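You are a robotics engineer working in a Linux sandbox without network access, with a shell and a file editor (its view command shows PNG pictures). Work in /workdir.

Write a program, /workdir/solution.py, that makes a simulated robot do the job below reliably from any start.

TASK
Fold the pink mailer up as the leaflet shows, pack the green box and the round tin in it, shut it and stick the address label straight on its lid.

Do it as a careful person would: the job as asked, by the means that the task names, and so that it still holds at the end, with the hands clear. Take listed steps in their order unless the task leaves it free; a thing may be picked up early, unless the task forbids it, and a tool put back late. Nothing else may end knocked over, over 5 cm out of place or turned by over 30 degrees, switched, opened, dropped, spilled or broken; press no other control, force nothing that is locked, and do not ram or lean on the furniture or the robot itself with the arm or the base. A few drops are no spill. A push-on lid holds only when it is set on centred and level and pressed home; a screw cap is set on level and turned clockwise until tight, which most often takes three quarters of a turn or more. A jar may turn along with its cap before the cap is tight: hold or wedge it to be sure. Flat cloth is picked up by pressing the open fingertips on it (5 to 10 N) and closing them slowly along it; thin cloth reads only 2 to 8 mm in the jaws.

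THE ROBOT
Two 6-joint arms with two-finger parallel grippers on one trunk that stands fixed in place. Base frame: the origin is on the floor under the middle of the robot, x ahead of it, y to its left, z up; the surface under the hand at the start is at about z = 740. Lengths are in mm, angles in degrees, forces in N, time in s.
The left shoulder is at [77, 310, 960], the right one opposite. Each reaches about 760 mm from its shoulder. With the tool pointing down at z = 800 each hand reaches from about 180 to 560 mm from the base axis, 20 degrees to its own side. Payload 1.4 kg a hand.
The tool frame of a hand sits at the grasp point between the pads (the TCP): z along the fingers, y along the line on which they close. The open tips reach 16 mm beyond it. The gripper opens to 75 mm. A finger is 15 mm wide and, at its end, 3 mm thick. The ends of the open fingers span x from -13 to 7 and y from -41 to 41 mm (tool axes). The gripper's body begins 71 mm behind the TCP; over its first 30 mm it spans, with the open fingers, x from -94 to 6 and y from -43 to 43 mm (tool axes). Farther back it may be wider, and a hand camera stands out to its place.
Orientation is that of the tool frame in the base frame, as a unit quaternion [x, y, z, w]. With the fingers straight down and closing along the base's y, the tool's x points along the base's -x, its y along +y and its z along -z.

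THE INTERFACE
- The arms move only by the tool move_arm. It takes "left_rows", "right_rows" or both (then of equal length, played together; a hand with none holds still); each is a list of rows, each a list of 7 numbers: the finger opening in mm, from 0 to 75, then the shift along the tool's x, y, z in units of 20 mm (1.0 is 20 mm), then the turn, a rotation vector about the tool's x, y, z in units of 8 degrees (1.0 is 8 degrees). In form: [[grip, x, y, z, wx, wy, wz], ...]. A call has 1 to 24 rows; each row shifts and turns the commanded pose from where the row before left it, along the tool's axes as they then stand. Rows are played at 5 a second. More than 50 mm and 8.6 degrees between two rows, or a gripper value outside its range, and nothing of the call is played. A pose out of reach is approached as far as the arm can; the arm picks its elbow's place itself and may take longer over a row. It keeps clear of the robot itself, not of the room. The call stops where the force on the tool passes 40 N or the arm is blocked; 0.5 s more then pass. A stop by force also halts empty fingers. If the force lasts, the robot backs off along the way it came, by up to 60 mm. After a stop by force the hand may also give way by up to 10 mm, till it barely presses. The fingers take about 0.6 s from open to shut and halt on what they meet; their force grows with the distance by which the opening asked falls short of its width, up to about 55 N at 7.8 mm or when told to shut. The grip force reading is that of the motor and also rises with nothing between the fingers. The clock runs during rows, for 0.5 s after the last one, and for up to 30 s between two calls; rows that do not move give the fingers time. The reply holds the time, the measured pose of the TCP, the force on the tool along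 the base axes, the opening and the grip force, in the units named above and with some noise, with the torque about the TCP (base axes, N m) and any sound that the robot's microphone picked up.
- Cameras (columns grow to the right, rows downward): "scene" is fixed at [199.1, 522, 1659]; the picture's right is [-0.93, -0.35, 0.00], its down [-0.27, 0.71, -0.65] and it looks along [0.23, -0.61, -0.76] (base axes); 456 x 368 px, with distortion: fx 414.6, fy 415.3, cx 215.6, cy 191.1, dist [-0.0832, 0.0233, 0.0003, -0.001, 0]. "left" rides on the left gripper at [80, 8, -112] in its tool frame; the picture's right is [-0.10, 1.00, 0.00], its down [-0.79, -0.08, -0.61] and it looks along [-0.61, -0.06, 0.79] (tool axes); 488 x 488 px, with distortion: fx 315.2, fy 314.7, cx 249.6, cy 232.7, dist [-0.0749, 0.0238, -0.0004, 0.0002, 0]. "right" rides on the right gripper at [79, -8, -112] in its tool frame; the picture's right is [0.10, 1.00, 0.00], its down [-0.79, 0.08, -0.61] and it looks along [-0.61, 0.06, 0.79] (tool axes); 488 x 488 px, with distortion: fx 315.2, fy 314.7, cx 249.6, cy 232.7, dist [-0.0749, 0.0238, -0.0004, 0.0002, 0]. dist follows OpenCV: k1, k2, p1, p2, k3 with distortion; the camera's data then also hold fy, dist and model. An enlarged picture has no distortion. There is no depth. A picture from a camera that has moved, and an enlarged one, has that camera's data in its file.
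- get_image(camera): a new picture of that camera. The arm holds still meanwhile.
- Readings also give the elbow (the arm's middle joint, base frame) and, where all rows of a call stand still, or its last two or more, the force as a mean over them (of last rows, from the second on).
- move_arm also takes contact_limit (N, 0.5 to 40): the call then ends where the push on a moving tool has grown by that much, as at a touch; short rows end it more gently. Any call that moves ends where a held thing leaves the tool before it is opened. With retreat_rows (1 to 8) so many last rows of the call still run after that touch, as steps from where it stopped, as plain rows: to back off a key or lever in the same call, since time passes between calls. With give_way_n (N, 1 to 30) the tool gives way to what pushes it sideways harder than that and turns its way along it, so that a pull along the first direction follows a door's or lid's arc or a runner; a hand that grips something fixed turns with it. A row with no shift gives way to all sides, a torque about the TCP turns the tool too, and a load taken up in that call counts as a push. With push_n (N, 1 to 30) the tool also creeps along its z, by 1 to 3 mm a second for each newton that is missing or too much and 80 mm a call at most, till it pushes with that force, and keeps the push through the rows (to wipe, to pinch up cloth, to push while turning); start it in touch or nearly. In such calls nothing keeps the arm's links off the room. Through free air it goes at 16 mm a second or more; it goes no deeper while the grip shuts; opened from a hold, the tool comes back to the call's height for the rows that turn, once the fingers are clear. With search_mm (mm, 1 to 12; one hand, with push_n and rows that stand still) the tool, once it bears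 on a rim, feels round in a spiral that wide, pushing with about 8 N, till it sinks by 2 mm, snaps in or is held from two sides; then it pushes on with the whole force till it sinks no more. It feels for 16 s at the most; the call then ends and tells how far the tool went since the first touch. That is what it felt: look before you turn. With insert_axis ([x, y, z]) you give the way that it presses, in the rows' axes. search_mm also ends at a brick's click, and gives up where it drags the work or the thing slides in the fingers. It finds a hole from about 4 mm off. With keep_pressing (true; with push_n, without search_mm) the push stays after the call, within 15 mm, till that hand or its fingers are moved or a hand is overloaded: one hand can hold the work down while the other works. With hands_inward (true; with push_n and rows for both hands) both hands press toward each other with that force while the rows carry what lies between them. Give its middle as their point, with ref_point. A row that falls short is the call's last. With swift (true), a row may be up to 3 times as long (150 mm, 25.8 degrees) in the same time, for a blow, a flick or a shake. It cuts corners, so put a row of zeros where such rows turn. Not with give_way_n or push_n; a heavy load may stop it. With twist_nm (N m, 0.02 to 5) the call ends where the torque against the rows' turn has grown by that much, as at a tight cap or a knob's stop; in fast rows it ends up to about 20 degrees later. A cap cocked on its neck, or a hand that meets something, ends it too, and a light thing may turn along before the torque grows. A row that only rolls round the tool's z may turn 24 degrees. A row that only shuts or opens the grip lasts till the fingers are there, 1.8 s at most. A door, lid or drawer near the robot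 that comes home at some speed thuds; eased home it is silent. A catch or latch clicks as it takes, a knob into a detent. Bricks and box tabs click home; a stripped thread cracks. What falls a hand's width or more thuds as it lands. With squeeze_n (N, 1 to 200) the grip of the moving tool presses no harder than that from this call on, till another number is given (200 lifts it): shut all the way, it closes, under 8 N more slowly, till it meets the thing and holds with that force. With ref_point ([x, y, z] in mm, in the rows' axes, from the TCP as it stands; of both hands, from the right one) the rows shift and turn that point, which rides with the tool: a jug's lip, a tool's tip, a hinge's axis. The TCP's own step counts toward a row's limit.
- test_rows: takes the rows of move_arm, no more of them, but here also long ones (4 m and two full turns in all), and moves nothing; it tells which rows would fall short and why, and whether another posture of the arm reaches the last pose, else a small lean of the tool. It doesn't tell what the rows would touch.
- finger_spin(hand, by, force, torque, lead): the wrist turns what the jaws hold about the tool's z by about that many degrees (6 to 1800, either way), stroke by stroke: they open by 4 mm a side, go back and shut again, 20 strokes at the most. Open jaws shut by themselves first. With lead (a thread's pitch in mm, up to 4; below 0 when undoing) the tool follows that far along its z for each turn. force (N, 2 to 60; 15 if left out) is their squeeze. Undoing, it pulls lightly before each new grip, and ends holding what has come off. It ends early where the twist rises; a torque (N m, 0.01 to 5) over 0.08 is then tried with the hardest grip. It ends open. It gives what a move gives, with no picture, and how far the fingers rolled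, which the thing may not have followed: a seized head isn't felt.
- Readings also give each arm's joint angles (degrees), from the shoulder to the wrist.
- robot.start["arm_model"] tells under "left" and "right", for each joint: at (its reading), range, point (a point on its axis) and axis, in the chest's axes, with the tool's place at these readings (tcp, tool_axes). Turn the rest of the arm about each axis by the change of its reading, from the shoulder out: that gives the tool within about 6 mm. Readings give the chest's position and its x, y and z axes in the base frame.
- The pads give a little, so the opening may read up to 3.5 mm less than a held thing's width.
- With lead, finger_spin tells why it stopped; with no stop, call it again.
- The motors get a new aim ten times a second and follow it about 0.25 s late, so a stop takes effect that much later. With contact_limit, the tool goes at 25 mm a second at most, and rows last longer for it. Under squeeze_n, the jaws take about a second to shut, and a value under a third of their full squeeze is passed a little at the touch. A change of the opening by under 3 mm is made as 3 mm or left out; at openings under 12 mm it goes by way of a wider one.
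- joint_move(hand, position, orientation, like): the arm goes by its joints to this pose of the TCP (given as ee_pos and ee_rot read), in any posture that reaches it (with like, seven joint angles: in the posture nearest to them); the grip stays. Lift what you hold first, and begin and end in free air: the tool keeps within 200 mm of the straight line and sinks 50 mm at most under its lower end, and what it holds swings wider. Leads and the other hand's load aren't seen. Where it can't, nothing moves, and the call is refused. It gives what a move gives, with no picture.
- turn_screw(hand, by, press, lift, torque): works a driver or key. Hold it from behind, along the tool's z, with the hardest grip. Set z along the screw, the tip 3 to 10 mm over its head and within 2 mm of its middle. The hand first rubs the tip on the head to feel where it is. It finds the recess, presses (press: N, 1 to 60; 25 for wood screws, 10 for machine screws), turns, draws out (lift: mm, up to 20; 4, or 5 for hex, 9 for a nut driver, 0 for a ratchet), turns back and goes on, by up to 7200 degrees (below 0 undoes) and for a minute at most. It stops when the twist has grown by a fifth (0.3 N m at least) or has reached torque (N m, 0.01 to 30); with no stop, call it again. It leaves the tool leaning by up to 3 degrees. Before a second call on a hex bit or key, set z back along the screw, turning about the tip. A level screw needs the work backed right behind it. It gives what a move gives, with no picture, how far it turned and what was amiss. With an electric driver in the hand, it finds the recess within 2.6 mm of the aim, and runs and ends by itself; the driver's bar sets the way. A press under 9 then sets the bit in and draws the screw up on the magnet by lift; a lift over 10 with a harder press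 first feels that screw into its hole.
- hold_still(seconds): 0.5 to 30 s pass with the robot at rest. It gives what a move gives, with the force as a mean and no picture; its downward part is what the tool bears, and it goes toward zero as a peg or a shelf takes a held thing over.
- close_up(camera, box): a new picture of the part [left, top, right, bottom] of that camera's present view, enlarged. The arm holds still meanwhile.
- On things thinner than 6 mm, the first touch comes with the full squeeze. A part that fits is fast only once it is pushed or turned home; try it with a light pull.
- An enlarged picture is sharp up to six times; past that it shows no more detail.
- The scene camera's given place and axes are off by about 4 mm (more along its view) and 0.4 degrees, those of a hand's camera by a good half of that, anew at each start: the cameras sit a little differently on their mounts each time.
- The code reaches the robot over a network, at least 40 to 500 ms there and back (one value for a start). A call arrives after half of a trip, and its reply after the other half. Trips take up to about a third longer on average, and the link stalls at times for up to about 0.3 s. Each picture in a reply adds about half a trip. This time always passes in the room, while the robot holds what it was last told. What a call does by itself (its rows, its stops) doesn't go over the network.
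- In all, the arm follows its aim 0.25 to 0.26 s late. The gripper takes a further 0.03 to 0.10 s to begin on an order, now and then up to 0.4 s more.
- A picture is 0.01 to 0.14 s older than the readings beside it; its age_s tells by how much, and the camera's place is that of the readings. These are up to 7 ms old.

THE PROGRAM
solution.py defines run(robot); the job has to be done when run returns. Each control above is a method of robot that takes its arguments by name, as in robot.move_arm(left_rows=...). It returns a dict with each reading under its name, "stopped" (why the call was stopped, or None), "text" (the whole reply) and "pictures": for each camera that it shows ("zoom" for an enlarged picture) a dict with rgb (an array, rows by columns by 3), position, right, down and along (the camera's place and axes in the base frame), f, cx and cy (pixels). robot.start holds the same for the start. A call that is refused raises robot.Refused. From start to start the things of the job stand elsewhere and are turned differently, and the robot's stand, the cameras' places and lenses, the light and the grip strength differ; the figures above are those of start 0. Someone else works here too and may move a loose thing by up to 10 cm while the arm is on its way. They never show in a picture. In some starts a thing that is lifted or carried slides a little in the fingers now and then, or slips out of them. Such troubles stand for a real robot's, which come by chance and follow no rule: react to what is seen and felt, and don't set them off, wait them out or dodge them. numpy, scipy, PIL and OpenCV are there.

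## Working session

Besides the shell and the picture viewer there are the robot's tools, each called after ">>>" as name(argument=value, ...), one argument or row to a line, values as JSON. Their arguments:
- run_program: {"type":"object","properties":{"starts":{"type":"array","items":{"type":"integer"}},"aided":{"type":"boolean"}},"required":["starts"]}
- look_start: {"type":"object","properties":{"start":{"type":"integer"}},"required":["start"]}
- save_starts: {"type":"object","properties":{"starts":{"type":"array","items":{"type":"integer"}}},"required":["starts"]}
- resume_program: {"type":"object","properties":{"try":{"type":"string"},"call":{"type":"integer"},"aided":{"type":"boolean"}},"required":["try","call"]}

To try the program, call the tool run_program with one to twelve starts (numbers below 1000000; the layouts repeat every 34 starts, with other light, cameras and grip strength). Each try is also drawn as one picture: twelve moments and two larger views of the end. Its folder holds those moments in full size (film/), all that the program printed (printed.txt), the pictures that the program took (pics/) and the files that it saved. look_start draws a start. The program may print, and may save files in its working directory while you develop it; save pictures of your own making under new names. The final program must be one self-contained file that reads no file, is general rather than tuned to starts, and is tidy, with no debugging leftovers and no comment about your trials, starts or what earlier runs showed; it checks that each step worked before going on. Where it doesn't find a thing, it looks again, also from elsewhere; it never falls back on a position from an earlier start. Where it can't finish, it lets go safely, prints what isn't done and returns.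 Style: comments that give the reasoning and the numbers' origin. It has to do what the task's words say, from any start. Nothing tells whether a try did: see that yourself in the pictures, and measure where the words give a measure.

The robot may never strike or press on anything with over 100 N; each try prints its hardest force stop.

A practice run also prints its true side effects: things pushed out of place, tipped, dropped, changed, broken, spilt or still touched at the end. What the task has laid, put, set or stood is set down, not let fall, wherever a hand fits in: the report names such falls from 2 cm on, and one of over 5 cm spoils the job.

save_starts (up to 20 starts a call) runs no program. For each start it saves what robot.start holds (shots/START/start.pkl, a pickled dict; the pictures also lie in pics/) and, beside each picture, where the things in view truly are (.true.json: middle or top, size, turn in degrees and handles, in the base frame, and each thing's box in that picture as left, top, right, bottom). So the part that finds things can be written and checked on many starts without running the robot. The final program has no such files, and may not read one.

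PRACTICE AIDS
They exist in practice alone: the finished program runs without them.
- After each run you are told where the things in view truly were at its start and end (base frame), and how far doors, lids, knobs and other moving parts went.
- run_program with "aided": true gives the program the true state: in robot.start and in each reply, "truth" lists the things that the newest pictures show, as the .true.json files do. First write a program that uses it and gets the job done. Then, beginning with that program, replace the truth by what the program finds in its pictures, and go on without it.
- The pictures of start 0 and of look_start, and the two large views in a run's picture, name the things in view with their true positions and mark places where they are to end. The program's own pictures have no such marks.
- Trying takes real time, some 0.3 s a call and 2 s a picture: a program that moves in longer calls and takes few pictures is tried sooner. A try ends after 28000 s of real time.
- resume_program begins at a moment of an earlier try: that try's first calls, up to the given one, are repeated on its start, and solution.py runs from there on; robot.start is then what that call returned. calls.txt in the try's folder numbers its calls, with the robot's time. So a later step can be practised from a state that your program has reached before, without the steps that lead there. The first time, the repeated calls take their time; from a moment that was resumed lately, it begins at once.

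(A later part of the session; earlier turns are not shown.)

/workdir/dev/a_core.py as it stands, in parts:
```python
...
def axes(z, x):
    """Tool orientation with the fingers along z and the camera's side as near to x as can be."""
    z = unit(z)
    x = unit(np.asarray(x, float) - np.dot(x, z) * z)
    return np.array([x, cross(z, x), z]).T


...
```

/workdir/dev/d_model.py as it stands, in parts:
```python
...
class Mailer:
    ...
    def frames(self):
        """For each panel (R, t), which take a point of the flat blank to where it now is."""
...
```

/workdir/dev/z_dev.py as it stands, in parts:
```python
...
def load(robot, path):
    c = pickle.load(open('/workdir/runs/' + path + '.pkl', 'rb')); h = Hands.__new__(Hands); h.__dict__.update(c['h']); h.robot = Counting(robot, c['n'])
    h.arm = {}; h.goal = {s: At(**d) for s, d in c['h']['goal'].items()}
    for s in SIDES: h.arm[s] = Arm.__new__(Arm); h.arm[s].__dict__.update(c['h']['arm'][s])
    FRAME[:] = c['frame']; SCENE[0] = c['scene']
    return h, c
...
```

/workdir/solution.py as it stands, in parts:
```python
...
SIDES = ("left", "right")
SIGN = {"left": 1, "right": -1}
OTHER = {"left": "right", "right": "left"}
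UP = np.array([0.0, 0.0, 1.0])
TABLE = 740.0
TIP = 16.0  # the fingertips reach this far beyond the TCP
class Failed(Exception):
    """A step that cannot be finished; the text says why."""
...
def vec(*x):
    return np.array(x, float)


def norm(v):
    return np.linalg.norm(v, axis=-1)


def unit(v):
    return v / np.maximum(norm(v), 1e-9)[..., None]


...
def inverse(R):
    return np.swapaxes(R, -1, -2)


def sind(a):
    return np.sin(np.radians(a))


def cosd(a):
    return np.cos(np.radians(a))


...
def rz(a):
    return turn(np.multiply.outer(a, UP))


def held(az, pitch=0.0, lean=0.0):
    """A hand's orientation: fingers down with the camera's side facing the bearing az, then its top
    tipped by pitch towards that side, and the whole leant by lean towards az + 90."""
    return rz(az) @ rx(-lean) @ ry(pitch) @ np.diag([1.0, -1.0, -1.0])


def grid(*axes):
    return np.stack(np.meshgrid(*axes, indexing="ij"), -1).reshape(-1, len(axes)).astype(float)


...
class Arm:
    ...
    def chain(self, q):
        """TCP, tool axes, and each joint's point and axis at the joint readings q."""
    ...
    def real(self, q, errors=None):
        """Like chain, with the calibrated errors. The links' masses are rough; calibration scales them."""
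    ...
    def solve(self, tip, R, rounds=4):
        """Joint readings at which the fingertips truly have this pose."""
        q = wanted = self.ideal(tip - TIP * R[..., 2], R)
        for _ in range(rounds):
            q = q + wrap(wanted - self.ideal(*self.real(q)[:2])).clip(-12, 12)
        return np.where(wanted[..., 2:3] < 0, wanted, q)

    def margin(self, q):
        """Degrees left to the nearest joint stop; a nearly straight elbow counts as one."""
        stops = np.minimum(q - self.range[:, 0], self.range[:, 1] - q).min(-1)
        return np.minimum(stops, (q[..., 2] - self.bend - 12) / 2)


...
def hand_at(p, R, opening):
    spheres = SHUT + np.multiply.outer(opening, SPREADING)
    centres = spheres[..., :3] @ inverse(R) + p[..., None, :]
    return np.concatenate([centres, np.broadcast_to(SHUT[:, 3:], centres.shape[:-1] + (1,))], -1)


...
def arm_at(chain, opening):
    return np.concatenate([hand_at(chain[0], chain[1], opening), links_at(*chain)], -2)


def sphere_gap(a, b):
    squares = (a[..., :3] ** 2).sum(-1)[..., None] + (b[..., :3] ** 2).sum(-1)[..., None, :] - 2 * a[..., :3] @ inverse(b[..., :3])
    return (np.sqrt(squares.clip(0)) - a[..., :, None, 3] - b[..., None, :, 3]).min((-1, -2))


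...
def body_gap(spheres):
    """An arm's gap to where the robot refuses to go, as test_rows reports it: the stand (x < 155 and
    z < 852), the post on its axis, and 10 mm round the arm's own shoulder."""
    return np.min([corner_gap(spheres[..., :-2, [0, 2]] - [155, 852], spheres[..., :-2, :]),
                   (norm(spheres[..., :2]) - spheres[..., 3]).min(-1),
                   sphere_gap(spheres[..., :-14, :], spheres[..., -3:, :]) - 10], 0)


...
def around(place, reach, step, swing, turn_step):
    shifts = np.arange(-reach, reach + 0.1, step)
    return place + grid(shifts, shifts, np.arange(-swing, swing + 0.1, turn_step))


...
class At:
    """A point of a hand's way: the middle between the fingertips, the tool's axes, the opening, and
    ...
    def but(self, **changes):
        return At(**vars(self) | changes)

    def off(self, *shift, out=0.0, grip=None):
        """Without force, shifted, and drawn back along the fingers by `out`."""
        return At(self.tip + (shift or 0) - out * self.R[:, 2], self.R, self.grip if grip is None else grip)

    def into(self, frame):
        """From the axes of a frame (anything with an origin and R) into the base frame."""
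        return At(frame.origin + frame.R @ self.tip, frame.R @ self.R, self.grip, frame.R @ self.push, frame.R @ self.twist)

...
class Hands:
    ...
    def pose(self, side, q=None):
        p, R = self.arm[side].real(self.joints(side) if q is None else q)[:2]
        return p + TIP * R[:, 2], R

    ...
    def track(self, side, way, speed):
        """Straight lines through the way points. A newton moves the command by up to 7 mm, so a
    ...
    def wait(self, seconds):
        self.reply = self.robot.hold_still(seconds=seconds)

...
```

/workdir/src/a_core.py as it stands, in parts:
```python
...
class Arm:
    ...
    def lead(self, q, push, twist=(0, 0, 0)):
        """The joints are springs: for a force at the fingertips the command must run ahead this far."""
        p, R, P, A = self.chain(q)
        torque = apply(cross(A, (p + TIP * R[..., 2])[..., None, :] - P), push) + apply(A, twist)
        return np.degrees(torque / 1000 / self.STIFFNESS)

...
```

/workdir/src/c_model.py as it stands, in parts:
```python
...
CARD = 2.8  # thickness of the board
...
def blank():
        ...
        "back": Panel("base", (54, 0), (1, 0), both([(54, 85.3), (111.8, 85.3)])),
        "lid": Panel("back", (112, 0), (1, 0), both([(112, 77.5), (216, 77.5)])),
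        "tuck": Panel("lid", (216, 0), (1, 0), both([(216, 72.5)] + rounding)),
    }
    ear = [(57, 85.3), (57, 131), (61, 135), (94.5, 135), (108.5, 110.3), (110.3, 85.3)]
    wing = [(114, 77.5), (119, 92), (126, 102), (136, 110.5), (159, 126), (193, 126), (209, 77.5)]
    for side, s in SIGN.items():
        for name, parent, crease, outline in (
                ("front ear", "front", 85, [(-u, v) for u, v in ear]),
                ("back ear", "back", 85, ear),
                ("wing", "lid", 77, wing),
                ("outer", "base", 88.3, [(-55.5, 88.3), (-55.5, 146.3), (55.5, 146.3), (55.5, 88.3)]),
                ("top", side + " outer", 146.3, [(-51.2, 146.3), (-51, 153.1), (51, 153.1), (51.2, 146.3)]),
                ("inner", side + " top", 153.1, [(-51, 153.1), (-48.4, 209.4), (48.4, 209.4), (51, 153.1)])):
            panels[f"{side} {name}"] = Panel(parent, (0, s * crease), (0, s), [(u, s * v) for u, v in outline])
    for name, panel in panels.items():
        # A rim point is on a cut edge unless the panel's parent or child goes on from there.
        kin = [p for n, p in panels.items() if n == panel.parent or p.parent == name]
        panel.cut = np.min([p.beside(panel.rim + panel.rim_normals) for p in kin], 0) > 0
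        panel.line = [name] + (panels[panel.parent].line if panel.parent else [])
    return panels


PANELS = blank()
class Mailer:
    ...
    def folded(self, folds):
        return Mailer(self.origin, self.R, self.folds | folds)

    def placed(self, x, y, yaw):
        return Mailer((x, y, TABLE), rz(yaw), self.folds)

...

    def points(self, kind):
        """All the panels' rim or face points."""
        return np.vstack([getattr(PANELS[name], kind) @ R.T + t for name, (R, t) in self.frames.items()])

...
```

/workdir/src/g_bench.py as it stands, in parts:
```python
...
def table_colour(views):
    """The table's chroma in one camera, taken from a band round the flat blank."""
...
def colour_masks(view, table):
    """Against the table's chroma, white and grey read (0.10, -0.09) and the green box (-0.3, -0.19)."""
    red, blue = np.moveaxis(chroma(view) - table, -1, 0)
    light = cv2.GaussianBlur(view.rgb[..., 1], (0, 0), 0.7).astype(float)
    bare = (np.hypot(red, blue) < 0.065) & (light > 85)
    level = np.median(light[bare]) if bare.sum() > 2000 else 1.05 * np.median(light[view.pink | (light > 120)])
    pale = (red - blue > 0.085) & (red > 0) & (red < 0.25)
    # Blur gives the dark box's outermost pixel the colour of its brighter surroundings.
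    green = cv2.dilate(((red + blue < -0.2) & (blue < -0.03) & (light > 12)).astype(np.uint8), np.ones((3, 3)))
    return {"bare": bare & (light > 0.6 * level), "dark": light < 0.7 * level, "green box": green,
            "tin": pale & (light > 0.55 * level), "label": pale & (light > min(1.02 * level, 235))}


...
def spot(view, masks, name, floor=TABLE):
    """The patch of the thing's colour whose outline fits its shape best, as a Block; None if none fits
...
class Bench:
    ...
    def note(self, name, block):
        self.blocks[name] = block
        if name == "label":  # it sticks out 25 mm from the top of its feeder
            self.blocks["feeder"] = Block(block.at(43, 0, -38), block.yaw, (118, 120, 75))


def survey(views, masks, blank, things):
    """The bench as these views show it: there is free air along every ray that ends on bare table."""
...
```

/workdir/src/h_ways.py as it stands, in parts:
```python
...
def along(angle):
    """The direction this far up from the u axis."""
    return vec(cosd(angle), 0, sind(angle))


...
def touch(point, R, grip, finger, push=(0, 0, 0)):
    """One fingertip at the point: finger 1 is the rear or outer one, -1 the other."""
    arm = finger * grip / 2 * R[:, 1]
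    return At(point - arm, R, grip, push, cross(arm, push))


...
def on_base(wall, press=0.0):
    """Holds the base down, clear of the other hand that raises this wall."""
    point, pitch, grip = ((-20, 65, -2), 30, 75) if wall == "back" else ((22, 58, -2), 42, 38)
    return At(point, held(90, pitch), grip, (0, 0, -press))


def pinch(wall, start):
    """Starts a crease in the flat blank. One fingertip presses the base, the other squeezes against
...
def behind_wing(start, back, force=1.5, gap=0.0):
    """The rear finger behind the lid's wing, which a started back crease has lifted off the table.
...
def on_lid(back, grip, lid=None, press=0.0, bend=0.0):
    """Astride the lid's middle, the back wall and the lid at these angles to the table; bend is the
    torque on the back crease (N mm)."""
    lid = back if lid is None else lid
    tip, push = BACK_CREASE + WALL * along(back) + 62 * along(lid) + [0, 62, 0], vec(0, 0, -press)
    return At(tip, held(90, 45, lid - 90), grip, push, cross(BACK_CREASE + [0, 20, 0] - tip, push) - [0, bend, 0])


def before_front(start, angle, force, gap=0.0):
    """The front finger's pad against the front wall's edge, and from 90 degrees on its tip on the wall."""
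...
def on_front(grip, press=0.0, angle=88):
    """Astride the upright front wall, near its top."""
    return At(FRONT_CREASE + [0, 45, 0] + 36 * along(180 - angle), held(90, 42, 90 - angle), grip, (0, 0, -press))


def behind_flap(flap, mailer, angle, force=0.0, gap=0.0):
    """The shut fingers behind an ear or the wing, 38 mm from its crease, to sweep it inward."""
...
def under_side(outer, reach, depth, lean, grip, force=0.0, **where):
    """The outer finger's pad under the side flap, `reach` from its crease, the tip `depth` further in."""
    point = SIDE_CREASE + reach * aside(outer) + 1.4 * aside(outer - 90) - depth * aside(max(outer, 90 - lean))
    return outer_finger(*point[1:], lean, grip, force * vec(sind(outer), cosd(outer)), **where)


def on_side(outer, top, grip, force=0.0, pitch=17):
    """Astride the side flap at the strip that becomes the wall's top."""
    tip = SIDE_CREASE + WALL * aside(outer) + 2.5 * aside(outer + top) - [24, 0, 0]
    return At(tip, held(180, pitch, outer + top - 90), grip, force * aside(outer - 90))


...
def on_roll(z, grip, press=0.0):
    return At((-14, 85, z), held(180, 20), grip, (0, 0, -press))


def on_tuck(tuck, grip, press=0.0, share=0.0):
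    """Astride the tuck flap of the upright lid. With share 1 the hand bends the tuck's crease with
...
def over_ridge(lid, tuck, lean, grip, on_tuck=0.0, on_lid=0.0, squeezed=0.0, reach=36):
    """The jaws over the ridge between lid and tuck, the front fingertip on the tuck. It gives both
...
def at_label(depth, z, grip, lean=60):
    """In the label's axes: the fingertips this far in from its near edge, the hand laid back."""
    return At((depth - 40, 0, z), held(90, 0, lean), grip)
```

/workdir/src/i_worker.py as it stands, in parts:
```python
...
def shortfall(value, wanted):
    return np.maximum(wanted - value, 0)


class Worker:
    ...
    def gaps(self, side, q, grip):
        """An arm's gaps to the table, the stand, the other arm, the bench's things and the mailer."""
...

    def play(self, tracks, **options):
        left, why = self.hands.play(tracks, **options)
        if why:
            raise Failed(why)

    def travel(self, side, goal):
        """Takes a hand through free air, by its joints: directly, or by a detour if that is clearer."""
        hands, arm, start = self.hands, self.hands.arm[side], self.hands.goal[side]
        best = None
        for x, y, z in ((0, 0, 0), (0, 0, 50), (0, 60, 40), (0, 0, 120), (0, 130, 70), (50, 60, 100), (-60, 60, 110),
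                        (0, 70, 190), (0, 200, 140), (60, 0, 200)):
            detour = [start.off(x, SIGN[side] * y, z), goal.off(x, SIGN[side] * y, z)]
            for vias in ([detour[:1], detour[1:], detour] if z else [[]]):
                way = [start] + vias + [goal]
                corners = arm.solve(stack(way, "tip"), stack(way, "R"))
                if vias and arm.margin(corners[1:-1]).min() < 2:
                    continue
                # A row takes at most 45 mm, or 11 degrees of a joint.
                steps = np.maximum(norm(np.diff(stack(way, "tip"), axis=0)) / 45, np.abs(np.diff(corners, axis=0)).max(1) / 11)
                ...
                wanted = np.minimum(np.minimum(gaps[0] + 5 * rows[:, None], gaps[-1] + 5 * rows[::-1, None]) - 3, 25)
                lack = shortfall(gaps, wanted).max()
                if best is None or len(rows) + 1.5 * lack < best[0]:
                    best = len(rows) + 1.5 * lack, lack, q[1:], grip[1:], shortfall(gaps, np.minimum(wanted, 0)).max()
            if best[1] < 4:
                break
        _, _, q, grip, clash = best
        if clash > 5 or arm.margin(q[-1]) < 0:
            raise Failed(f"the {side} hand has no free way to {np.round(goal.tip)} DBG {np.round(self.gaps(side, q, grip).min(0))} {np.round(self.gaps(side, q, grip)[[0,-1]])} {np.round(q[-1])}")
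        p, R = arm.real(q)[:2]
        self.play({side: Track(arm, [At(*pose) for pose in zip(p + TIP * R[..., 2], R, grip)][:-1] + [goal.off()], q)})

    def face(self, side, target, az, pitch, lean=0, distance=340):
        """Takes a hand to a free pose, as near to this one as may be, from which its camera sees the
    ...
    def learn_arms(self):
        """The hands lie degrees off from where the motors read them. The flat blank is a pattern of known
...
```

```bash
cd /workdir; python3 - <<'E'
import re
s=open('src/i_worker.py').read()
s=s.replace('''    def play(self, tracks, **options):
        left, why = self.hands.play(tracks, **options)
        if why:
            raise Failed(why)
''','''    def play(self, tracks, **options):
        """Plays tracks to their end. Card that springs out of the jaws stops a call like a thing that is
        lost; then both hands take their ways up again, and the pictures tell later what came of it."""
        hands = self.hands
        for _ in range(4):
            ways = {side: tracks[side].way if side in tracks else [hands.goal[side]] for side in SIDES}
            left, why = hands.play(tracks, **options)
            if not why:
                return
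            if "left the tool" not in why:
                break
            done = max(len(track.way) for track in tracks.values()) - left
            tracks = {side: hands.track(side, way[min(done, len(way) - 1):], 200) for side, way in ways.items()}
        raise Failed(why)

    def go(self, side, way, speed=120, **options):
        self.play({side: self.hands.track(side, way, speed)}, **options)
''')
s=s.replace(''' DBG {np.round(self.gaps(side, q, grip).min(0))} {np.round(self.gaps(side, q, grip)[[0,-1]])} {np.round(q[-1])}")''','''")''')
open('src/i_worker.py','w').write(s)
E
cat > src/j_planner.py <<'E'


# ---------------------------------------------------------------------------- choosing places

LOOSE = ("green box", "tin")


def level(places):
    """Origins on the table and yaws of places (x, y, yaw)."""
    return np.concatenate([places[..., :2], np.full(places.shape[:-1] + (1,), TABLE)], -1), places[..., 2]


def balls(points, radius):
    return np.concatenate([points, np.full(points.shape[:-1] + (1,), radius)], -1)


class Planner(Worker):
    """Finds where the work can be done. Costs are squares of what is missing of a margin: 100 means
    that a joint is at its stop, or that the arm touches something."""

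    def strain(self, side, at, skip=()):
        """The cost of a way point, or of a stack of them."""
        arm = self.hands.arm[side]
        q = arm.solve(at.tip, at.R, rounds=1)
        aim = q + arm.lead(q, at.push, at.twist)
        return (shortfall(np.minimum(arm.margin(q), arm.margin(aim)), 10) ** 2
                + shortfall(body_gap(arm_at(arm.chain(aim), at.grip)), 20) ** 2 / 4
                + shortfall(self.bench.gap(arm_at(arm.real(q), at.grip), skip), 20) ** 2 / 4)

    def outline(self, places):
        """Points of the mailer's rim if it stood at these places."""
        origins, yaws = level(places)
        rim = (self.mailer.points("rim")[::4] - self.mailer.origin) @ self.mailer.R
        return balls(rim @ inverse(rz(yaws)) + origins[..., None, :], 0)

    def place_costs(self, places, needs, skip):
        """`needs` lists (hand, way point) for the work to come."""
        here, (origins, yaws) = self.mailer.place, level(places)
        cost = sum(self.strain(side, at.into(side, origins, yaws), skip) for side, at in needs)
        # On its way the mailer comes no nearer to anything than it is now, or than 12 mm.
        wanted = min(self.bench.gap(self.outline(here), skip), 12)
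        for share, gap in ((0.3, wanted), (0.65, wanted), (1, 12)):
            cost += shortfall(self.bench.gap(self.outline(here + share * (places - here)), skip), gap) ** 2 / 2
        # The base, and the front wall while it lies flat, must have the table under them.
        front = 54 + 70 * cosd(self.mailer.folds["front"])
        cost += shortfall(places[:, 0] - front * cosd(yaws) - 88 * np.abs(sind(yaws)), self.bench.edge + 5) ** 2 / 4
        return cost + 0.04 * norm(places[:, :2] - here[:2]) + 0.15 * np.abs(yaws - here[2])

    def best_place(self, needs, skip=()):
        """The place for the mailer and its cost; it stays where it is unless a move gains something."""
        here = self.mailer.place
        staying = self.place_costs(here[None], needs, skip)[0]
        if staying < 8:
            return here, staying
        places = grid(np.arange(260, 420, 30), np.arange(-150, 151, 37.5), np.arange(-24, 25, 12))
        for reach, swing in ((20, 8), (8, 3)):
            places = around(places[self.place_costs(places, needs, skip).argmin()], reach, reach, swing, swing)
        costs = self.place_costs(places, needs, skip)
        return (here, staying) if staying < costs.min() + 8 else (places[costs.argmin()], costs.min())

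    def room(self, place, needs):
        """Spheres that fill what the mailer and the hands take up for this work."""
        here = self.mailer.place
        hands = [at.into(side, *level(place)) for side, at in needs]
        return np.vstack([self.outline(here + share * (place - here)) for share in (0.3, 0.65, 1)]
                         + [hand_at(at.tip - TIP * at.R[:, 2], at.R, at.grip) for at in hands])

    def best_slide(self, name, room):
        """How the left hand best slides a loose thing to where it is in easy reach and out of `room`:
        its fingertips' pose on top of the thing, and the shift."""
        block, shoulder = self.bench.blocks[name], self.hands.arm["left"].points[0]
        top = block.at(0, 0, block.size[2] / 2 - 2)
        shifts = np.c_[grid(np.arange(240, 560, 25), np.arange(100, 520, 25)), np.full(13 * 17, top[2])] - top
        body = balls(block.centre + np.outer([-0.5, 0, 0.5], rz(block.yaw)[:, 0]) * (block.size[0] - block.size[1]), 24)
        cost = 0.03 * norm(shifts) + shortfall(440, norm((top + shifts - shoulder)[:, :2])) ** 2 / 25
        cost += shortfall(top[0] + shifts[:, 0], self.bench.edge + 70) ** 2 / 4
        for share in np.linspace(0.2, 1, 5):
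            moved = body + balls(share * shifts, 0)[:, None]
            for gap, now in ((self.bench.gap(moved, [name]), self.bench.gap(body, [name])), (self.mailer.gap(moved), self.mailer.gap(body))):
                cost += shortfall(gap, 25 if share == 1 else min(now, 10)) ** 2 / 2
        cost += shortfall(sphere_gap(moved, room), 45) ** 2 / 8
        best = None
        for az, pitch in grid([110, 145, 180, 215], [5, 22, 40]):
            at = At(top, held(az, pitch), 22, (0, 0, -5))
            total = cost + self.strain("left", at, [name]) + self.strain("left", at.but(tip=top + shifts, R=np.tile(at.R, (len(shifts), 1, 1))), [name])
            if best is None or total.min() < best[0]:
                best = total.min(), at, shifts[total.argmin()]
        return best[1:]

    def best_grip(self, name):
        """The left hand's best pose for gripping a loose thing, its pitch, and its cost."""
        block = self.bench.blocks[name]
        bearings, pitches = ((block.yaw + vec(0, 180), [0, 10, 20, 30]) if name == "green box" else (np.arange(60, 271, 15), [20]))
        ways = grid(bearings, pitches)
        at = At(np.tile([*block.centre[:2], TABLE + 4], (len(ways), 1)), held(*ways.T), 66)
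        cost = self.strain("left", at, [name]) + self.strain("left", at.but(tip=at.tip + 70 * UP), [name]) + 0.2 * ways[:, 1]
        cost += shortfall(self.mailer.gap(hand_at(at.tip - TIP * at.R[..., 2], at.R, at.grip)), 10) ** 2
        k = cost.argmin()
        return At(at.tip[k], at.R[k], at.grip), ways[k, 1], cost[k]
E
cat > src/k_job.py <<'E'


# ---------------------------------------------------------------------------- the job

def on_flat(press=0.0):
    """Pressed down so, the fingertips grip the board better than the table does."""
    return At((-5, 62, -2), held(90, 35), 50, (0, 0, -press))


def back_needs(side):
    land, _, down, leaning = pinch("back", 0)
    work = [land, down, leaning[-1], behind_wing(14, 14), behind_wing(14, 70), on_lid(90, 0, press=9, bend=130), on_lid(140, 0, press=9, bend=330)]
    return [(OTHER[side], on_base("back", 22)), (OTHER[side], on_flat(8))] + [(side, at) for at in work]


def pressing_front(force):
    at = before_front(16, 136, 0)
    return touch(at.tip - at.grip / 2 * at.R[:, 1], at.R, at.grip, -1, force * along(-65))


def front_needs(side):
    land, _, down, leaning = pinch("front", 0)
    return [(OTHER[side], on_base("front", 22))] + [(side, at) for at in (land.off(-5, 0, 0), down, leaning[-1], before_front(16, 16, 1.5, 7), pressing_front(28))]


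def ear_needs(side, mailer):
    work = [behind_flap(ear, mailer, angle, 2) for ear in ("back ear", "front ear") for angle in (0, 140)]
    return [(OTHER[side], on_front(0, 5))] + [(side, at) for at in work + [at.off(0, 35, 25) for at in work[::2]]]


UNDER_FLAP = under_side(11, 121, 24, 48, 56, pitch=15)


def side_needs(side):
    work = [UNDER_FLAP.off(0, 38, 4), UNDER_FLAP, on_side(28, 70, 0, 4), on_side(90, 0, 0, -3, 19), ROLL_UP[1], ROLL_UP[-1], ROLL_IN[3], on_roll(21, 0, 12)]
    return [(OTHER[side], on_front(0, 5)), (OTHER[side], on_lid(92, 0, press=7))] + [(side, at) for at in work]


def in_box(name, z, grip, pitch):
    """The green box goes in across the middle and is pushed back; the tin goes in before it."""
    return At((2, 0, z), held(90, pitch, 6), grip) if name == "green box" else At((-18, 0, z), held(180, pitch), grip)


def pack_needs():
    return [("left", in_box(name, z, 60, pitch)) for name, pitch in zip(LOOSE, (0, 20)) for z in (5, 100)]


def on_top(u, v, z=0.0, press=0.0, grip=26):
    return At((u, v, LID_TOP + z), held(90, 6), grip, (0, 0, -press))


LID_TOP = 58.5


def shut_needs():
    both = [on_tuck(0, 40).off(out=45), on_tuck(0, 0, 6)] + [behind_flap("wing", None, angle, 3) for angle in (0, 152)]
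    right = [on_tuck(74, 0, 6, 1), SHUTTING[0][-1], SHUTTING[2][-1], SHUTTING[-1][-1], at_label(13, LID_TOP + 3, 0), at_label(-20, LID_TOP + 14, 12)]
    return [(side, at) for side in SIDES for at in both] + [("right", at) for at in right] + [("left", on_top(18, 0, press=8))]


class Job(Planner):
    def __init__(self, robot):
        super().__init__(robot)
        self.holds = dict.fromkeys(SIDES)

    def at(self, side, at):
        return at.into(side, self.mailer.origin, self.mailer.yaw)

    def move(self, side, way, speed=120, **options):
        """Plays a way that is given for the left hand in the mailer's axes."""
        self.go(side, [self.at(side, at) for at in way], speed, **options)

    def reach(self, side, way, speed=120, **options):
        """Like move, but from wherever the hand is."""
        self.travel(side, self.at(side, way[0]))
        self.move(side, way[1:], speed, **options)

    def fold(self, side, name):
        return self.mailer.folds[name if name in PANELS else f"{side} {name}"]

    def expect(self, side, folds):
        self.mailer = self.mailer.folded({name if name in PANELS else f"{side} {name}": angle for name, angle in folds.items()})

    def look(self, side, az=125):
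        self.face(side, self.mailer.at(20, 0, 30), az, 15, distance=400)
        self.measure([self.hands.view(side)])

    # ------------------------------------------------------------------------ holding

    def let_go(self, side):
        if self.holds[side]:
            here = self.hands.goal[side]
            wide = here.grip if here.grip > 20 else 36
            self.go(side, [here.off(), here.off(grip=wide), here.off(0, 0, 10, out=20, grip=wide), here.off(0, 0, 15, out=80, grip=wide)], squeeze_n=200)
            self.holds[side] = None

    def hold_base(self, side, at):
        self.let_go(side)
        self.reach(side, [at.off(0, 0, 25, out=50), at.off(0, 0, 14)])
        self.holds[side] = "base"
        self.move(side, [at.off(0, 0, -1), at], 40)

    def hold_front(self, side):
        if self.holds[side] != "front":
            self.let_go(side)
            angle = min(self.fold(side, "front"), 90) - 2
            self.reach(side, [on_front(30, 0, angle).off(out=75), on_front(30, 0, angle)])
            self.holds[side] = "front"
            self.move(side, [on_front(20, 0, angle), on_front(0, 0, angle), on_front(0, 5), on_front(0, 5)], squeeze_n=200)
            self.expect(side, {"front": 88})
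            if not 0.8 < self.hands.width(side) < 5:
                raise Failed("the front wall is not in the jaws")

    def hold_lid(self, side):
        """Takes the lid from the side and stands it and the back wall upright."""
        self.let_go(side)
        back = min(self.fold(side, "back"), 84)
        astride = on_lid(back, 60, back + self.fold(side, "lid")).but(R=held(90, 45, -2)).off(8, 0, 0)
        self.reach(side, [astride.off(out=80), astride])
        self.holds[side] = "lid"
        self.move(side, [on_lid(min(back + 6, 90), 30).but(R=held(90, 45, -6))] + [on_lid(min(back + 14, 90), 0)] * 2, squeeze_n=200)
        self.move(side, [on_lid(92, 0, press=7)], 50)
        self.expect(side, {"back": 90, "lid": 0})
        if not 0.8 < self.hands.width(side) < 5:
            raise Failed("the lid is not in the jaws")

    def hold_tuck(self, side):
        if self.holds[side] != "tuck":
            self.let_go(side)
            astride = on_tuck(0, 40).but(tip=(self.mailer.spot("tuck", 251, 26) - self.mailer.origin) @ self.mailer.R)
            self.reach(side, [astride.off(out=45), astride])
            self.holds[side] = "tuck"
            self.move(side, [astride.but(grip=0)] * 3 + [on_tuck(0, 0, 6)], squeeze_n=200)
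            self.expect(side, {"lid": 90 - self.fold(side, "back"), "tuck": 0})
            if not 0.8 < self.hands.width(side) < 5:
                raise Failed("the tuck flap is not in the jaws")

    def stand_by(self, side):
        """Takes a hand out of the other one's way."""
        self.let_go(side)
        if SIGN[side] * (self.hands.goal[side].tip - self.mailer.origin) @ self.mailer.R[:, 1] < 190:
            self.face(side, self.mailer.at(0, SIGN[side] * 160, 0), 120, 15)

    # ------------------------------------------------------------------------ making room

    def find(self, name):
        """Looks at a thing from near by, and all round the bench if it is not where it was seen last."""
        side, last = "right" if name == "label" else "left", self.bench.blocks.get(name)
        targets = [vec(x, SIGN[side] * y, TABLE) for x, y in ((470, 260), (600, 200), (330, 300), (560, 380), (450, 100), (380, 450))]
        targets = ([last.centre] if last else []) + targets
        for _ in range(10):
            if not targets:
                break
            target = targets.pop(0)
            self.face(side, target, 170, 12, distance=330)
            view = self.hands.view(side)
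            block = spot(view, colour_masks(view, self.table[side]), name)
            if block and block.misfit < 1.5:
                self.bench.note(name, block)
                if norm(block.centre - target) < 40:
                    return block
                targets.insert(0, block.centre)
        raise Failed(f"the {name} is nowhere to be seen")

    def slide(self, name, room):
        self.let_go("left")
        self.stand_by("right")
        block = self.find(name)
        at, shift = self.best_slide(name, room)
        self.travel("left", at.off(0, 0, 40))
        self.go("left", [at.off(0, 0, 10)])
        self.go("left", [at.off(), at], 40)
        # The soft arm trails by about a centimetre under the thing's friction.
        shift = shift + 8 * unit(shift)
        self.go("left", [at.but(tip=at.tip + shift)], 70)
        here = self.hands.pose("left")[0]
        self.go("left", [at.but(tip=here).off(0, 0, 8), at.but(tip=here).off(0, 0, 50)])
        block.centre[:2] = here[:2]
        self.find(name)

    def choose(self, options):
        """Of several ways to do a piece of work, {hand: needs}, the best one and the place for it.
        Loose things that stand in its way are slid aside first."""
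        for _ in range(3):
            plans = {side: self.best_place(needs) for side, needs in options.items()}
            side = min(plans, key=lambda side: plans[side][1])
            if plans[side][1] < 40:
                break
            free = {side: self.best_place(needs, LOOSE) for side, needs in options.items()}
            other = min(free, key=lambda side: free[side][1])
            if free[other][1] > plans[side][1] - 25:
                break
            room = self.room(free[other][0], options[other])
            self.slide(min((name for name in LOOSE if name in self.bench.blocks), key=lambda name: self.bench.blocks[name].gap(room)), room)
        return side, plans[side][0]

    def drag(self, options):
        """Both hands drag the blank to where one of them can raise a wall; gives that hand."""
        for attempt in range(3):
            side, place = self.choose(options)
            step = place - self.mailer.place
            if attempt == 2 or norm(step * [1, 1, 3]) < (20 if attempt else 1):
                return side
            for hand in sorted(SIDES, key=lambda hand: SIGN[hand] * (self.hands.goal[hand].tip[1] - self.mailer.origin[1])):
                self.stand_by(OTHER[hand]) if not self.holds[OTHER[hand]] else None
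                self.hold_base(hand, on_flat(8))
            places = np.linspace(self.mailer.place, place + [*(6 * unit(step[:2])), 0], 6)[1:]
            self.play({hand: self.hands.track(hand, [on_flat(8).into(hand, *level(p)) for p in places], 50) for hand in SIDES})
            self.mailer = self.mailer.placed(*place)
            for hand in SIDES:
                self.hands.goal[hand].tip[:2] = self.hands.pose(hand)[0][:2]
                self.let_go(hand)
            self.stand_by(OTHER[side])
            self.look(side)

    def carry(self, side, needs):
        """The hand takes the front wall, and carries the mailer to where the work can be done."""
        place = self.choose({side: needs})[1]
        self.stand_by(OTHER[side])
        self.hold_front(side)
        if norm(place - self.mailer.place) > 1:
            self.move(side, [on_front(0).off(0, 0, 2)])
            self.mailer = self.mailer.placed(*place)
            self.move(side, [on_front(0).off(0, 0, 2)] * 3, 80)
            self.move(side, [on_front(0, 5)])

    # ------------------------------------------------------------------------ folding

    def start_crease(self, side, wall):
        land, across, down, leaning = pinch(wall, self.fold(side, wall))
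        outside = land.off(*(5 * across))
        self.reach(side, [outside.off(0, 0, 50), outside.off(0, 0, 12)], squeeze_n=200)
        self.holds[side] = "edge"
        # Landing beyond the edge and sliding in puts the outer fingertip against it.
        sliding = land.but(push=-7 * across - 5 * UP)
        self.move(side, [outside.off(0, 0, -2), outside.but(push=-5 * UP), sliding, sliding], 40)
        self.move(side, [down])
        self.move(side, [down.but(grip=45)] * 2, squeeze_n=5)
        self.move(side, leaning + leaning[-1:] * 10, 40)
        # The card springs back between the opening fingers.
        width = self.hands.goal[side].grip = self.hands.width(side)
        back = [at.but(grip=grip) for at, grip in zip(leaning[::-2], np.linspace(width, 75, len(leaning[::-2])))]
        self.move(side, back + [down, outside.off(0, 0, 6), outside.off(0, 0, 64)], squeeze_n=200)
        self.holds[side] = None
        self.expect(side, {wall: 14})

    def raise_back(self):
        side = self.drag({side: back_needs(side) for side in SIDES})
        if self.fold(side, "back") < 45:
            self.stand_by(side)
            self.hold_base(OTHER[side], on_base("back", 22))
            self.look(side, 110)
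            for _ in range(4):
                if self.fold(side, "back") < 8:
                    self.start_crease(side, "back")
                    self.look(side, 110)
            start = self.fold(side, "back")
            if start < 8:
                raise Failed("the back crease will not start")
            behind = behind_wing(start, start, 0, gap=7)
            self.reach(side, [behind.off(0, 0, 60), behind.off(0, 0, 12)])
            self.holds[side] = "lid"
            self.move(side, [behind.off(0, 0, -5), behind.off(0, 0, -3), behind_wing(start, start)], 40)
            self.move(side, [behind_wing(start, back) for back in np.arange(start + 2, 72, 4)], 60)
            # The rear finger keeps the lid up while the hand slides in to its middle.
            upright = on_lid(88, 45, 97).but(R=held(90, 45), push=(-1, 0, 0)).off(-21, 0, -2).but(push=(-1, 0, 0))
            self.move(side, [upright.but(tip=upright.tip + [0, 38, 0]), upright], 60)
            self.move(side, [on_lid(90, 20, 93).off(-8, 0, 0)] + [on_lid(90, 0, 92)] * 4, 60)
            if not 0.8 < self.hands.width(side) < 5:
                raise Failed("the lid is not in the jaws")
            self.move(side, [on_lid(90, 0, press=9, bend=130)], 60)
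        else:
            self.hold_lid(side)
        self.stand_by(OTHER[side])
        self.move(side, [on_lid(back, 0, press=9, bend=130 + 4 * (back - 90)) for back in range(100, 141, 10)], 80)
        self.hands.wait(14)
        self.move(side, [on_lid(back, 0, press=(back - 70) / 7, bend=3 * (back - 80)) for back in (125, 110, 95)] + [on_lid(80, 0, 82), on_lid(80, 50, 82)], 80)
        self.let_go(side)
        self.expect(side, {"back": 68})
        self.look(side, 110)

    def raise_front(self):
        side = self.drag({side: front_needs(side) for side in SIDES})
        self.stand_by(side)
        self.hold_base(OTHER[side], on_base("front", 22))
        self.look(side, 150)
        for _ in range(5):
            if self.fold(side, "front") < 9:
                self.start_crease(side, "front")
                self.look(side, 150)
        start = self.fold(side, "front")
        if start < 9:
            raise Failed("the front crease will not start")

        def against(angle):
            return before_front(start, angle, np.interp(angle, [min(start, 49), 50, 90, 135], [1.5, 4, 5, 6]))

        before = before_front(start, start, 0, gap=7)
        self.reach(side, [before.off(0, 0, 45), before.off(0, 0, 10)])
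        self.holds[side] = "edge"
        self.move(side, [before.off(0, 0, -1), before.off(0, 0, 1)], 40)
        self.move(side, [against(angle) for angle in np.arange(start, 134, 5)] + [against(136)], 60)
        self.move(side, [pressing_front(force) for force in (12, 20, 28, 28)])
        self.hands.wait(10)
        leaving = [before_front(start, angle, 0) for angle in (95, 80, 70)]
        self.move(side, [against(angle) for angle in (136, 125, 110)] + leaving + [leaving[-1].off(0, 0, 50)], 60)
        self.holds[side] = None
        self.expect(side, {"front": 85})
        self.let_go(OTHER[side])
        self.look(side, 150)

    def sweep(self, side, flap, most, force, seconds):
        """Sweeps an ear or a wing inward with the shut fingers."""
        start = max(self.fold(side, flap), 0)
        behind = behind_flap(flap, self.mailer, start, gap=11)
        self.reach(side, [behind.off(0, 35, 70), behind.off(0, 35, 22), behind])
        self.holds[side] = "edge"
        angles = [start + 5] + [angle for angle in np.linspace(15, most, 9) if angle > start + 8]
        self.move(side, [behind_flap(flap, self.mailer, angle, np.interp(angle - start, [0, 30, 135], [0.5, 0.8 * force, force])) for angle in angles], 60)
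        self.hands.wait(seconds)
        leaving = [behind_flap(flap, self.mailer, angle) for angle in (120, 100, 80, 65)]
        self.move(side, leaving + [leaving[-1].off(0, 45, 25), leaving[-1].off(0, 60, 75)], 80)
        self.holds[side] = None
        self.expect(side, {flap: 85})

    def fold_ears(self, side):
        self.carry(OTHER[side], ear_needs(side, self.mailer))
        self.look(side)
        for ear, most in (("back ear", 145), ("front ear", 140)):
            if self.fold(side, ear) < 70:
                self.sweep(side, ear, most, 2, 6)
                self.look(side)

    def bend_side(self, side):
        """Lifts the side flap and bends the two creases of the wall's top."""
        holder = OTHER[side]
        self.carry(holder, side_needs(side))
        self.look(side, 160)
        if self.fold(side, "outer") < 25:
            # With the mailer lifted, a finger fits under the flap.
            held_down = self.hands.goal[holder]
            self.reach(side, [UNDER_FLAP.off(0, 38, 74), UNDER_FLAP.off(0, 38, 4)])
            self.go(holder, [held_down.off(0, 0, 33)])
            self.holds[side] = "edge"
            self.move(side, [UNDER_FLAP], 60)
            self.go(holder, [held_down.off(), held_down], 50)
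            self.move(side, [under_side(outer, 121, 24, 46, 44, 1.5) for outer in (20, 32, 44)] + [under_side(45, WALL, -2, 45, 40, 1.5)], 80)
            outer = 45
        else:
            outer = min(self.fold(side, "outer"), 70)
            self.reach(side, [on_side(outer, 0, 44).off(out=85), on_side(outer, 0, 36)], 80)
            self.holds[side] = "edge"
        self.move(side, [on_side(outer, 0, 0)] * 4, squeeze_n=30)
        self.move(side, [on_side(38, 30, 0, 3), on_side(28, 70, 0, 4), on_side(50, 40, 0, -1), on_side(70, 20, 0, -2, 19), on_side(90, 0, 0, -3, 19)], 70)
        self.move(side, [on_side(70, 15, 0), on_side(50, 28, 0), on_side(50, 28, 30), on_side(50, 28, 30).off(out=75)], squeeze_n=200)
        self.holds[side] = None
        self.expect(side, {"outer": 46, "top": 30})
        self.look(side, 160)

    def roll_side(self, side):
        holder = OTHER[side]
        self.carry(holder, side_needs(side))
        # The back ear goes into the wall only with the back wall upright; the first wall then keeps it so.
        if self.fold(side, "back") < 82:
            self.let_go(holder)
            self.look(holder)
            self.hold_lid(holder)
        self.look(side, 160)
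        self.reach(side, ROLL_UP, 80)
        self.holds[side] = "wall"
        self.move(side, ROLL_IN[:4], 50)
        self.move(side, ROLL_IN[4:] + [on_roll(16, 0)] * 2, squeeze_n=50)
        # A light grip slides down the walls and takes the inner one's tabs home.
        self.move(side, [on_roll(16, 22), on_roll(26, 22)])
        self.move(side, [on_roll(26, 0)] * 5, squeeze_n=6)
        self.move(side, [on_roll(21, 0, 12)] * 2, 30)
        self.move(side, [on_roll(21, 26), on_roll(90, 26).off(-6, 0, 0)], squeeze_n=200)
        self.holds[side] = None
        self.expect(side, {"outer": 90, "top": 85, "inner": 95, "back ear": 90, "front ear": 90})
        self.let_go(holder)
        self.look(side, 160)

    # ------------------------------------------------------------------------ packing and shutting

    def pack(self, name):
        if self.best_place(pack_needs())[1] != self.place_costs(self.mailer.place[None], pack_needs(), ())[0]:
            self.carry("right", pack_needs())
        self.stand_by("right")
        self.find(name)
        for _ in range(2):
            if self.best_grip(name)[2] > 45:
                self.slide(name, self.outline(self.mailer.place))
        self.look("left")
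        block = self.find(name)
        grip, pitch, _ = self.best_grip(name)
        self.travel("left", grip.off(0, 0, 70))
        self.go("left", [grip.off(0, 0, 26), grip], 80)
        self.go("left", [grip.but(grip=0)] * 5, squeeze_n=15)
        self.holds["left"] = name
        if not 36 < self.hands.width("left") < 47:
            raise Failed(f"the {name} is not in the jaws")
        del self.bench.blocks[name]
        self.go("left", [grip.off(0, 0, 70, grip=0)])
        self.load["left"] = balls((np.outer([-0.5, 0, 0.5], rz(block.yaw)[:, 0]) * (block.size[0] - block.size[1]) + 5 * UP) @ grip.R + TIP * UP, 24)
        self.reach("left", [in_box(name, 105, 0, pitch), in_box(name, 30, 0, pitch), in_box(name, 7, 0, pitch)], 80)
        self.load["left"] = np.zeros((0, 4))
        if self.hands.width("left") < 36:
            raise Failed(f"the {name} slipped out")
        self.move("left", [in_box(name, 7, 56, pitch)] * 3 + [in_box(name, 32, 56, pitch)], squeeze_n=200)
        if name == "green box":
            stick = At((-28, 0, 10), held(90), 0)
            self.move("left", [in_box(name, 32, 0, pitch), stick.off(0, 0, 22), stick])
            self.move("left", [At((5, 0, 10), held(90, 0, 8), 0, (2, 0, 0))], 60)
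            self.move("left", [stick.off(18, 0, 2), stick.off(18, 0, 90)])
        else:
            self.move("left", [in_box(name, 100, 56, pitch)])
        self.holds["left"] = None
        self.packed.add(name)
        self.look("left")

    def fold_wing(self, side):
        holder = OTHER[side]
        if self.holds[holder] != "tuck":
            self.stand_by(side)
            self.look(holder)
            self.hold_tuck(holder)
        self.look(side)
        self.sweep(side, "wing", 152, 3, 4)
        self.look(side)

    def bend_tuck(self):
        self.stand_by("left")
        self.hold_tuck("right")
        self.move("right", [on_tuck(tuck, 0, 6, min(tuck / 16, 1)) for tuck in (8, 16, 30, 45, 60, 74)], 60)
        self.hands.wait(4)
        self.move("right", [on_tuck(60, 0, 3, 0.5), on_tuck(45, 0), on_tuck(45, 30), on_tuck(45, 30).off(out=40)], 80)
        self.holds["right"] = None
        self.expect("right", {"tuck": 43})
        self.look("right", 110)

    def shut(self):
        self.stand_by("left")
        lid, tuck = self.fold("right", "lid") + self.fold("right", "back") - 90, self.fold("right", "tuck")
        self.reach("right", [over_ridge(lid, tuck, 5, 60).off(0, 0, 30), over_ridge(lid, tuck, 2, 60).off(0, 0, 4)], 80)
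        self.holds["right"] = "ridge"
        for way in SHUTTING:
            self.move("right", way, 40)
        self.hands.wait(3)
        self.move("right", [SHUTTING[-1][-1].off(0, 0, z) for z in (0, 25, 70)], 60)
        self.holds["right"] = None
        self.expect("right", {"lid": 90, "tuck": 90, "left wing": 90, "right wing": 90})
        self.look("right", 110)

    def stick_label(self):
        self.stand_by("left")
        label = self.find("label")

        def at_feeder(*where):
            return at_label(*where).into("right", label.centre, label.yaw)

        def on_mailer(depth, z, grip, lean=60):
            return at_label(depth + 1, LID_TOP + z, grip, lean)

        self.travel("right", at_feeder(-40, 40, 30))
        self.go("right", [at_feeder(-35, 2, 30)])
        self.go("right", [at_feeder(12, 2, 30)], 60)
        self.go("right", [at_feeder(12, 3, 15), at_feeder(12, 3, 0), at_feeder(12, 3, 0)], squeeze_n=200)
        self.go("right", [at_feeder(8, 25, 0), at_feeder(-10, 70, 0)], 50)
        self.reach("right", [on_mailer(12, 85, 0), on_mailer(25, 50, 0), on_mailer(24, 38, 0)], 50)
        self.move("right", [on_mailer(17, 22, 0), on_mailer(13, 8, 0), on_mailer(12, 3, 0)], 40)
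        # The glue holds on to the lower finger, so the other hand keeps the label down while that one leaves.
        self.reach("left", [on_top(18, 50, 80), on_top(18, 0, 25)])
        self.move("left", [on_top(18, 0), on_top(18, 0, press=8)], 40)
        self.move("right", [on_mailer(15, 8, 12)] * 3, 40)
        self.move("right", [on_mailer(4, 9, 12), on_mailer(-8, 10, 12), on_mailer(-20, 14, 12), on_mailer(-25, 50, 12, 50)], 30)
        self.stand_by("right")
        for v in (0, 19, -19):
            self.move("left", [on_top(18, v, 12), on_top(22, v), on_top(22, v, press=4), on_top(-22, v, press=4), on_top(-22, v), on_top(-22, v, 12)], 60)
        self.move("left", [on_top(-10, 0, 70)])
        self.labelled = True
        self.look("left")

    # ------------------------------------------------------------------------ all of it

    def look_round(self):
        sights = self.learn_arms()[0]
        views = [view for view, _ in sights]
        self.table = {side: table_colour([view for view in views if view.side == side]) for side in SIDES}
        for side in SIDES:
            for x, y, az, pitch in ((560, 250, 165, 22), (430, 330, 180, 5)):
                self.face(side, vec(x, SIGN[side] * y, TABLE), az, pitch, distance=400)
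                views.append(self.hands.view(side))
        masks = [colour_masks(view, self.table[view.side]) for view in views]
        things = {}
        for name in THINGS:
            found = [block for block in (spot(view, mask, name) for view, mask in zip(views, masks)) if block]
            if found:
                things[name] = min(found, key=lambda block: block.misfit + block.range / 300)
        self.bench = survey(views, masks, self.mailer, things)
        self.packed, self.labelled = set(), False

    def insist(self, what, done, attempt, *args):
        """Tries a step until the pictures show it done."""
        for _ in range(4):
            if done():
                return
            try:
                attempt(*args)
            except Failed as why:
                print(f"{what}: {why}")
                self.recover()
        if not done():
            raise Failed(what)

    def recover(self):
        for side in SIDES:
            with suppress(Failed):
                self.let_go(side)
            self.holds[side], self.load[side] = None, np.zeros((0, 4))
        self.stand_by("right")
        self.look("left")

    def steps(self):
        fold = self.fold
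        yield "raising the back wall", lambda: fold("left", "back") > 55, self.raise_back
        yield "raising the front wall", lambda: fold("left", "front") > 78, self.raise_front
        for side in SIDES:
            yield f"folding the {side} ears in", lambda: min(fold(side, "back ear"), fold(side, "front ear")) >= 70, self.fold_ears, side
        for side in SIDES[::-1]:
            yield f"bending the {side} flap", lambda: fold(side, "outer") > 30 and fold(side, "top") + fold(side, "inner") > 12, self.bend_side, side
            yield f"rolling the {side} wall", lambda: fold(side, "outer") > 82, self.roll_side, side
        for name in LOOSE:
            yield f"packing the {name}", lambda: name in self.packed, self.pack, name
        yield "placing the mailer", lambda: self.ready, self.make_ready
        for side in SIDES[::-1]:
            yield f"folding the {side} wing in", lambda: fold(side, "wing") > 82, self.fold_wing, side
        yield "bending the tuck flap", lambda: fold("right", "tuck") > 35, self.bend_tuck
        yield "shutting the lid", lambda: fold("right", "back") + fold("right", "lid") > 174, self.shut
        yield "sticking the label on", lambda: self.labelled, self.stick_label

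    ready = False

    def make_ready(self):
        self.carry("right", shut_needs())
        self.let_go("right")
        self.ready = True
E
python3 - <<'E'
s=open('/workdir/src/c_model.py').read()
s=s.replace('''    def points(self, kind):''','''    def spot(self, name, u, v):
        """Where this point of the flat blank now is."""
        R, t = self.frames[name]
        return R @ [u, v, CARD / 2] + t

    def points(self, kind):''')
open('/workdir/src/c_model.py','w').write(s)
E
grep -n "def rear" -A6 runs/033_start5/solution.py; grep -n "def hold_base" -A4 runs/039_start5/solution.py | head -5
```

```text
634:def rear(j,B,L,s,plane,g,v,p,f=0,gap=0,d=86):
635-    R=held(90,p,plane-90); up=w_(plane); n=vec(sind(plane),0,-cosd(plane))
636-    e=vec(54,v,1.4)+58*w_(B)+d*w_(L)
637-    return j.at(e+n*(gap-g/2)-up*s,R,g,(-f,0,0))
638-def run(robot):
639-    j=job(robot); h=j.hands
640-    a,b=j.hold_base('right',-20,-65,pitch=30)
457:    def hold_base(self, side, u, v, pitch=15, press=22, grip=75):
458-        R = held(90 if side == "left" else -90, pitch)
459-        return [self.at((u, v, 60), R, grip), self.at((u, v, 12))], [self.at((u, v, -3)), self.at((u, v, -2), push=(0, 0, -press))]
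460-
461-
```

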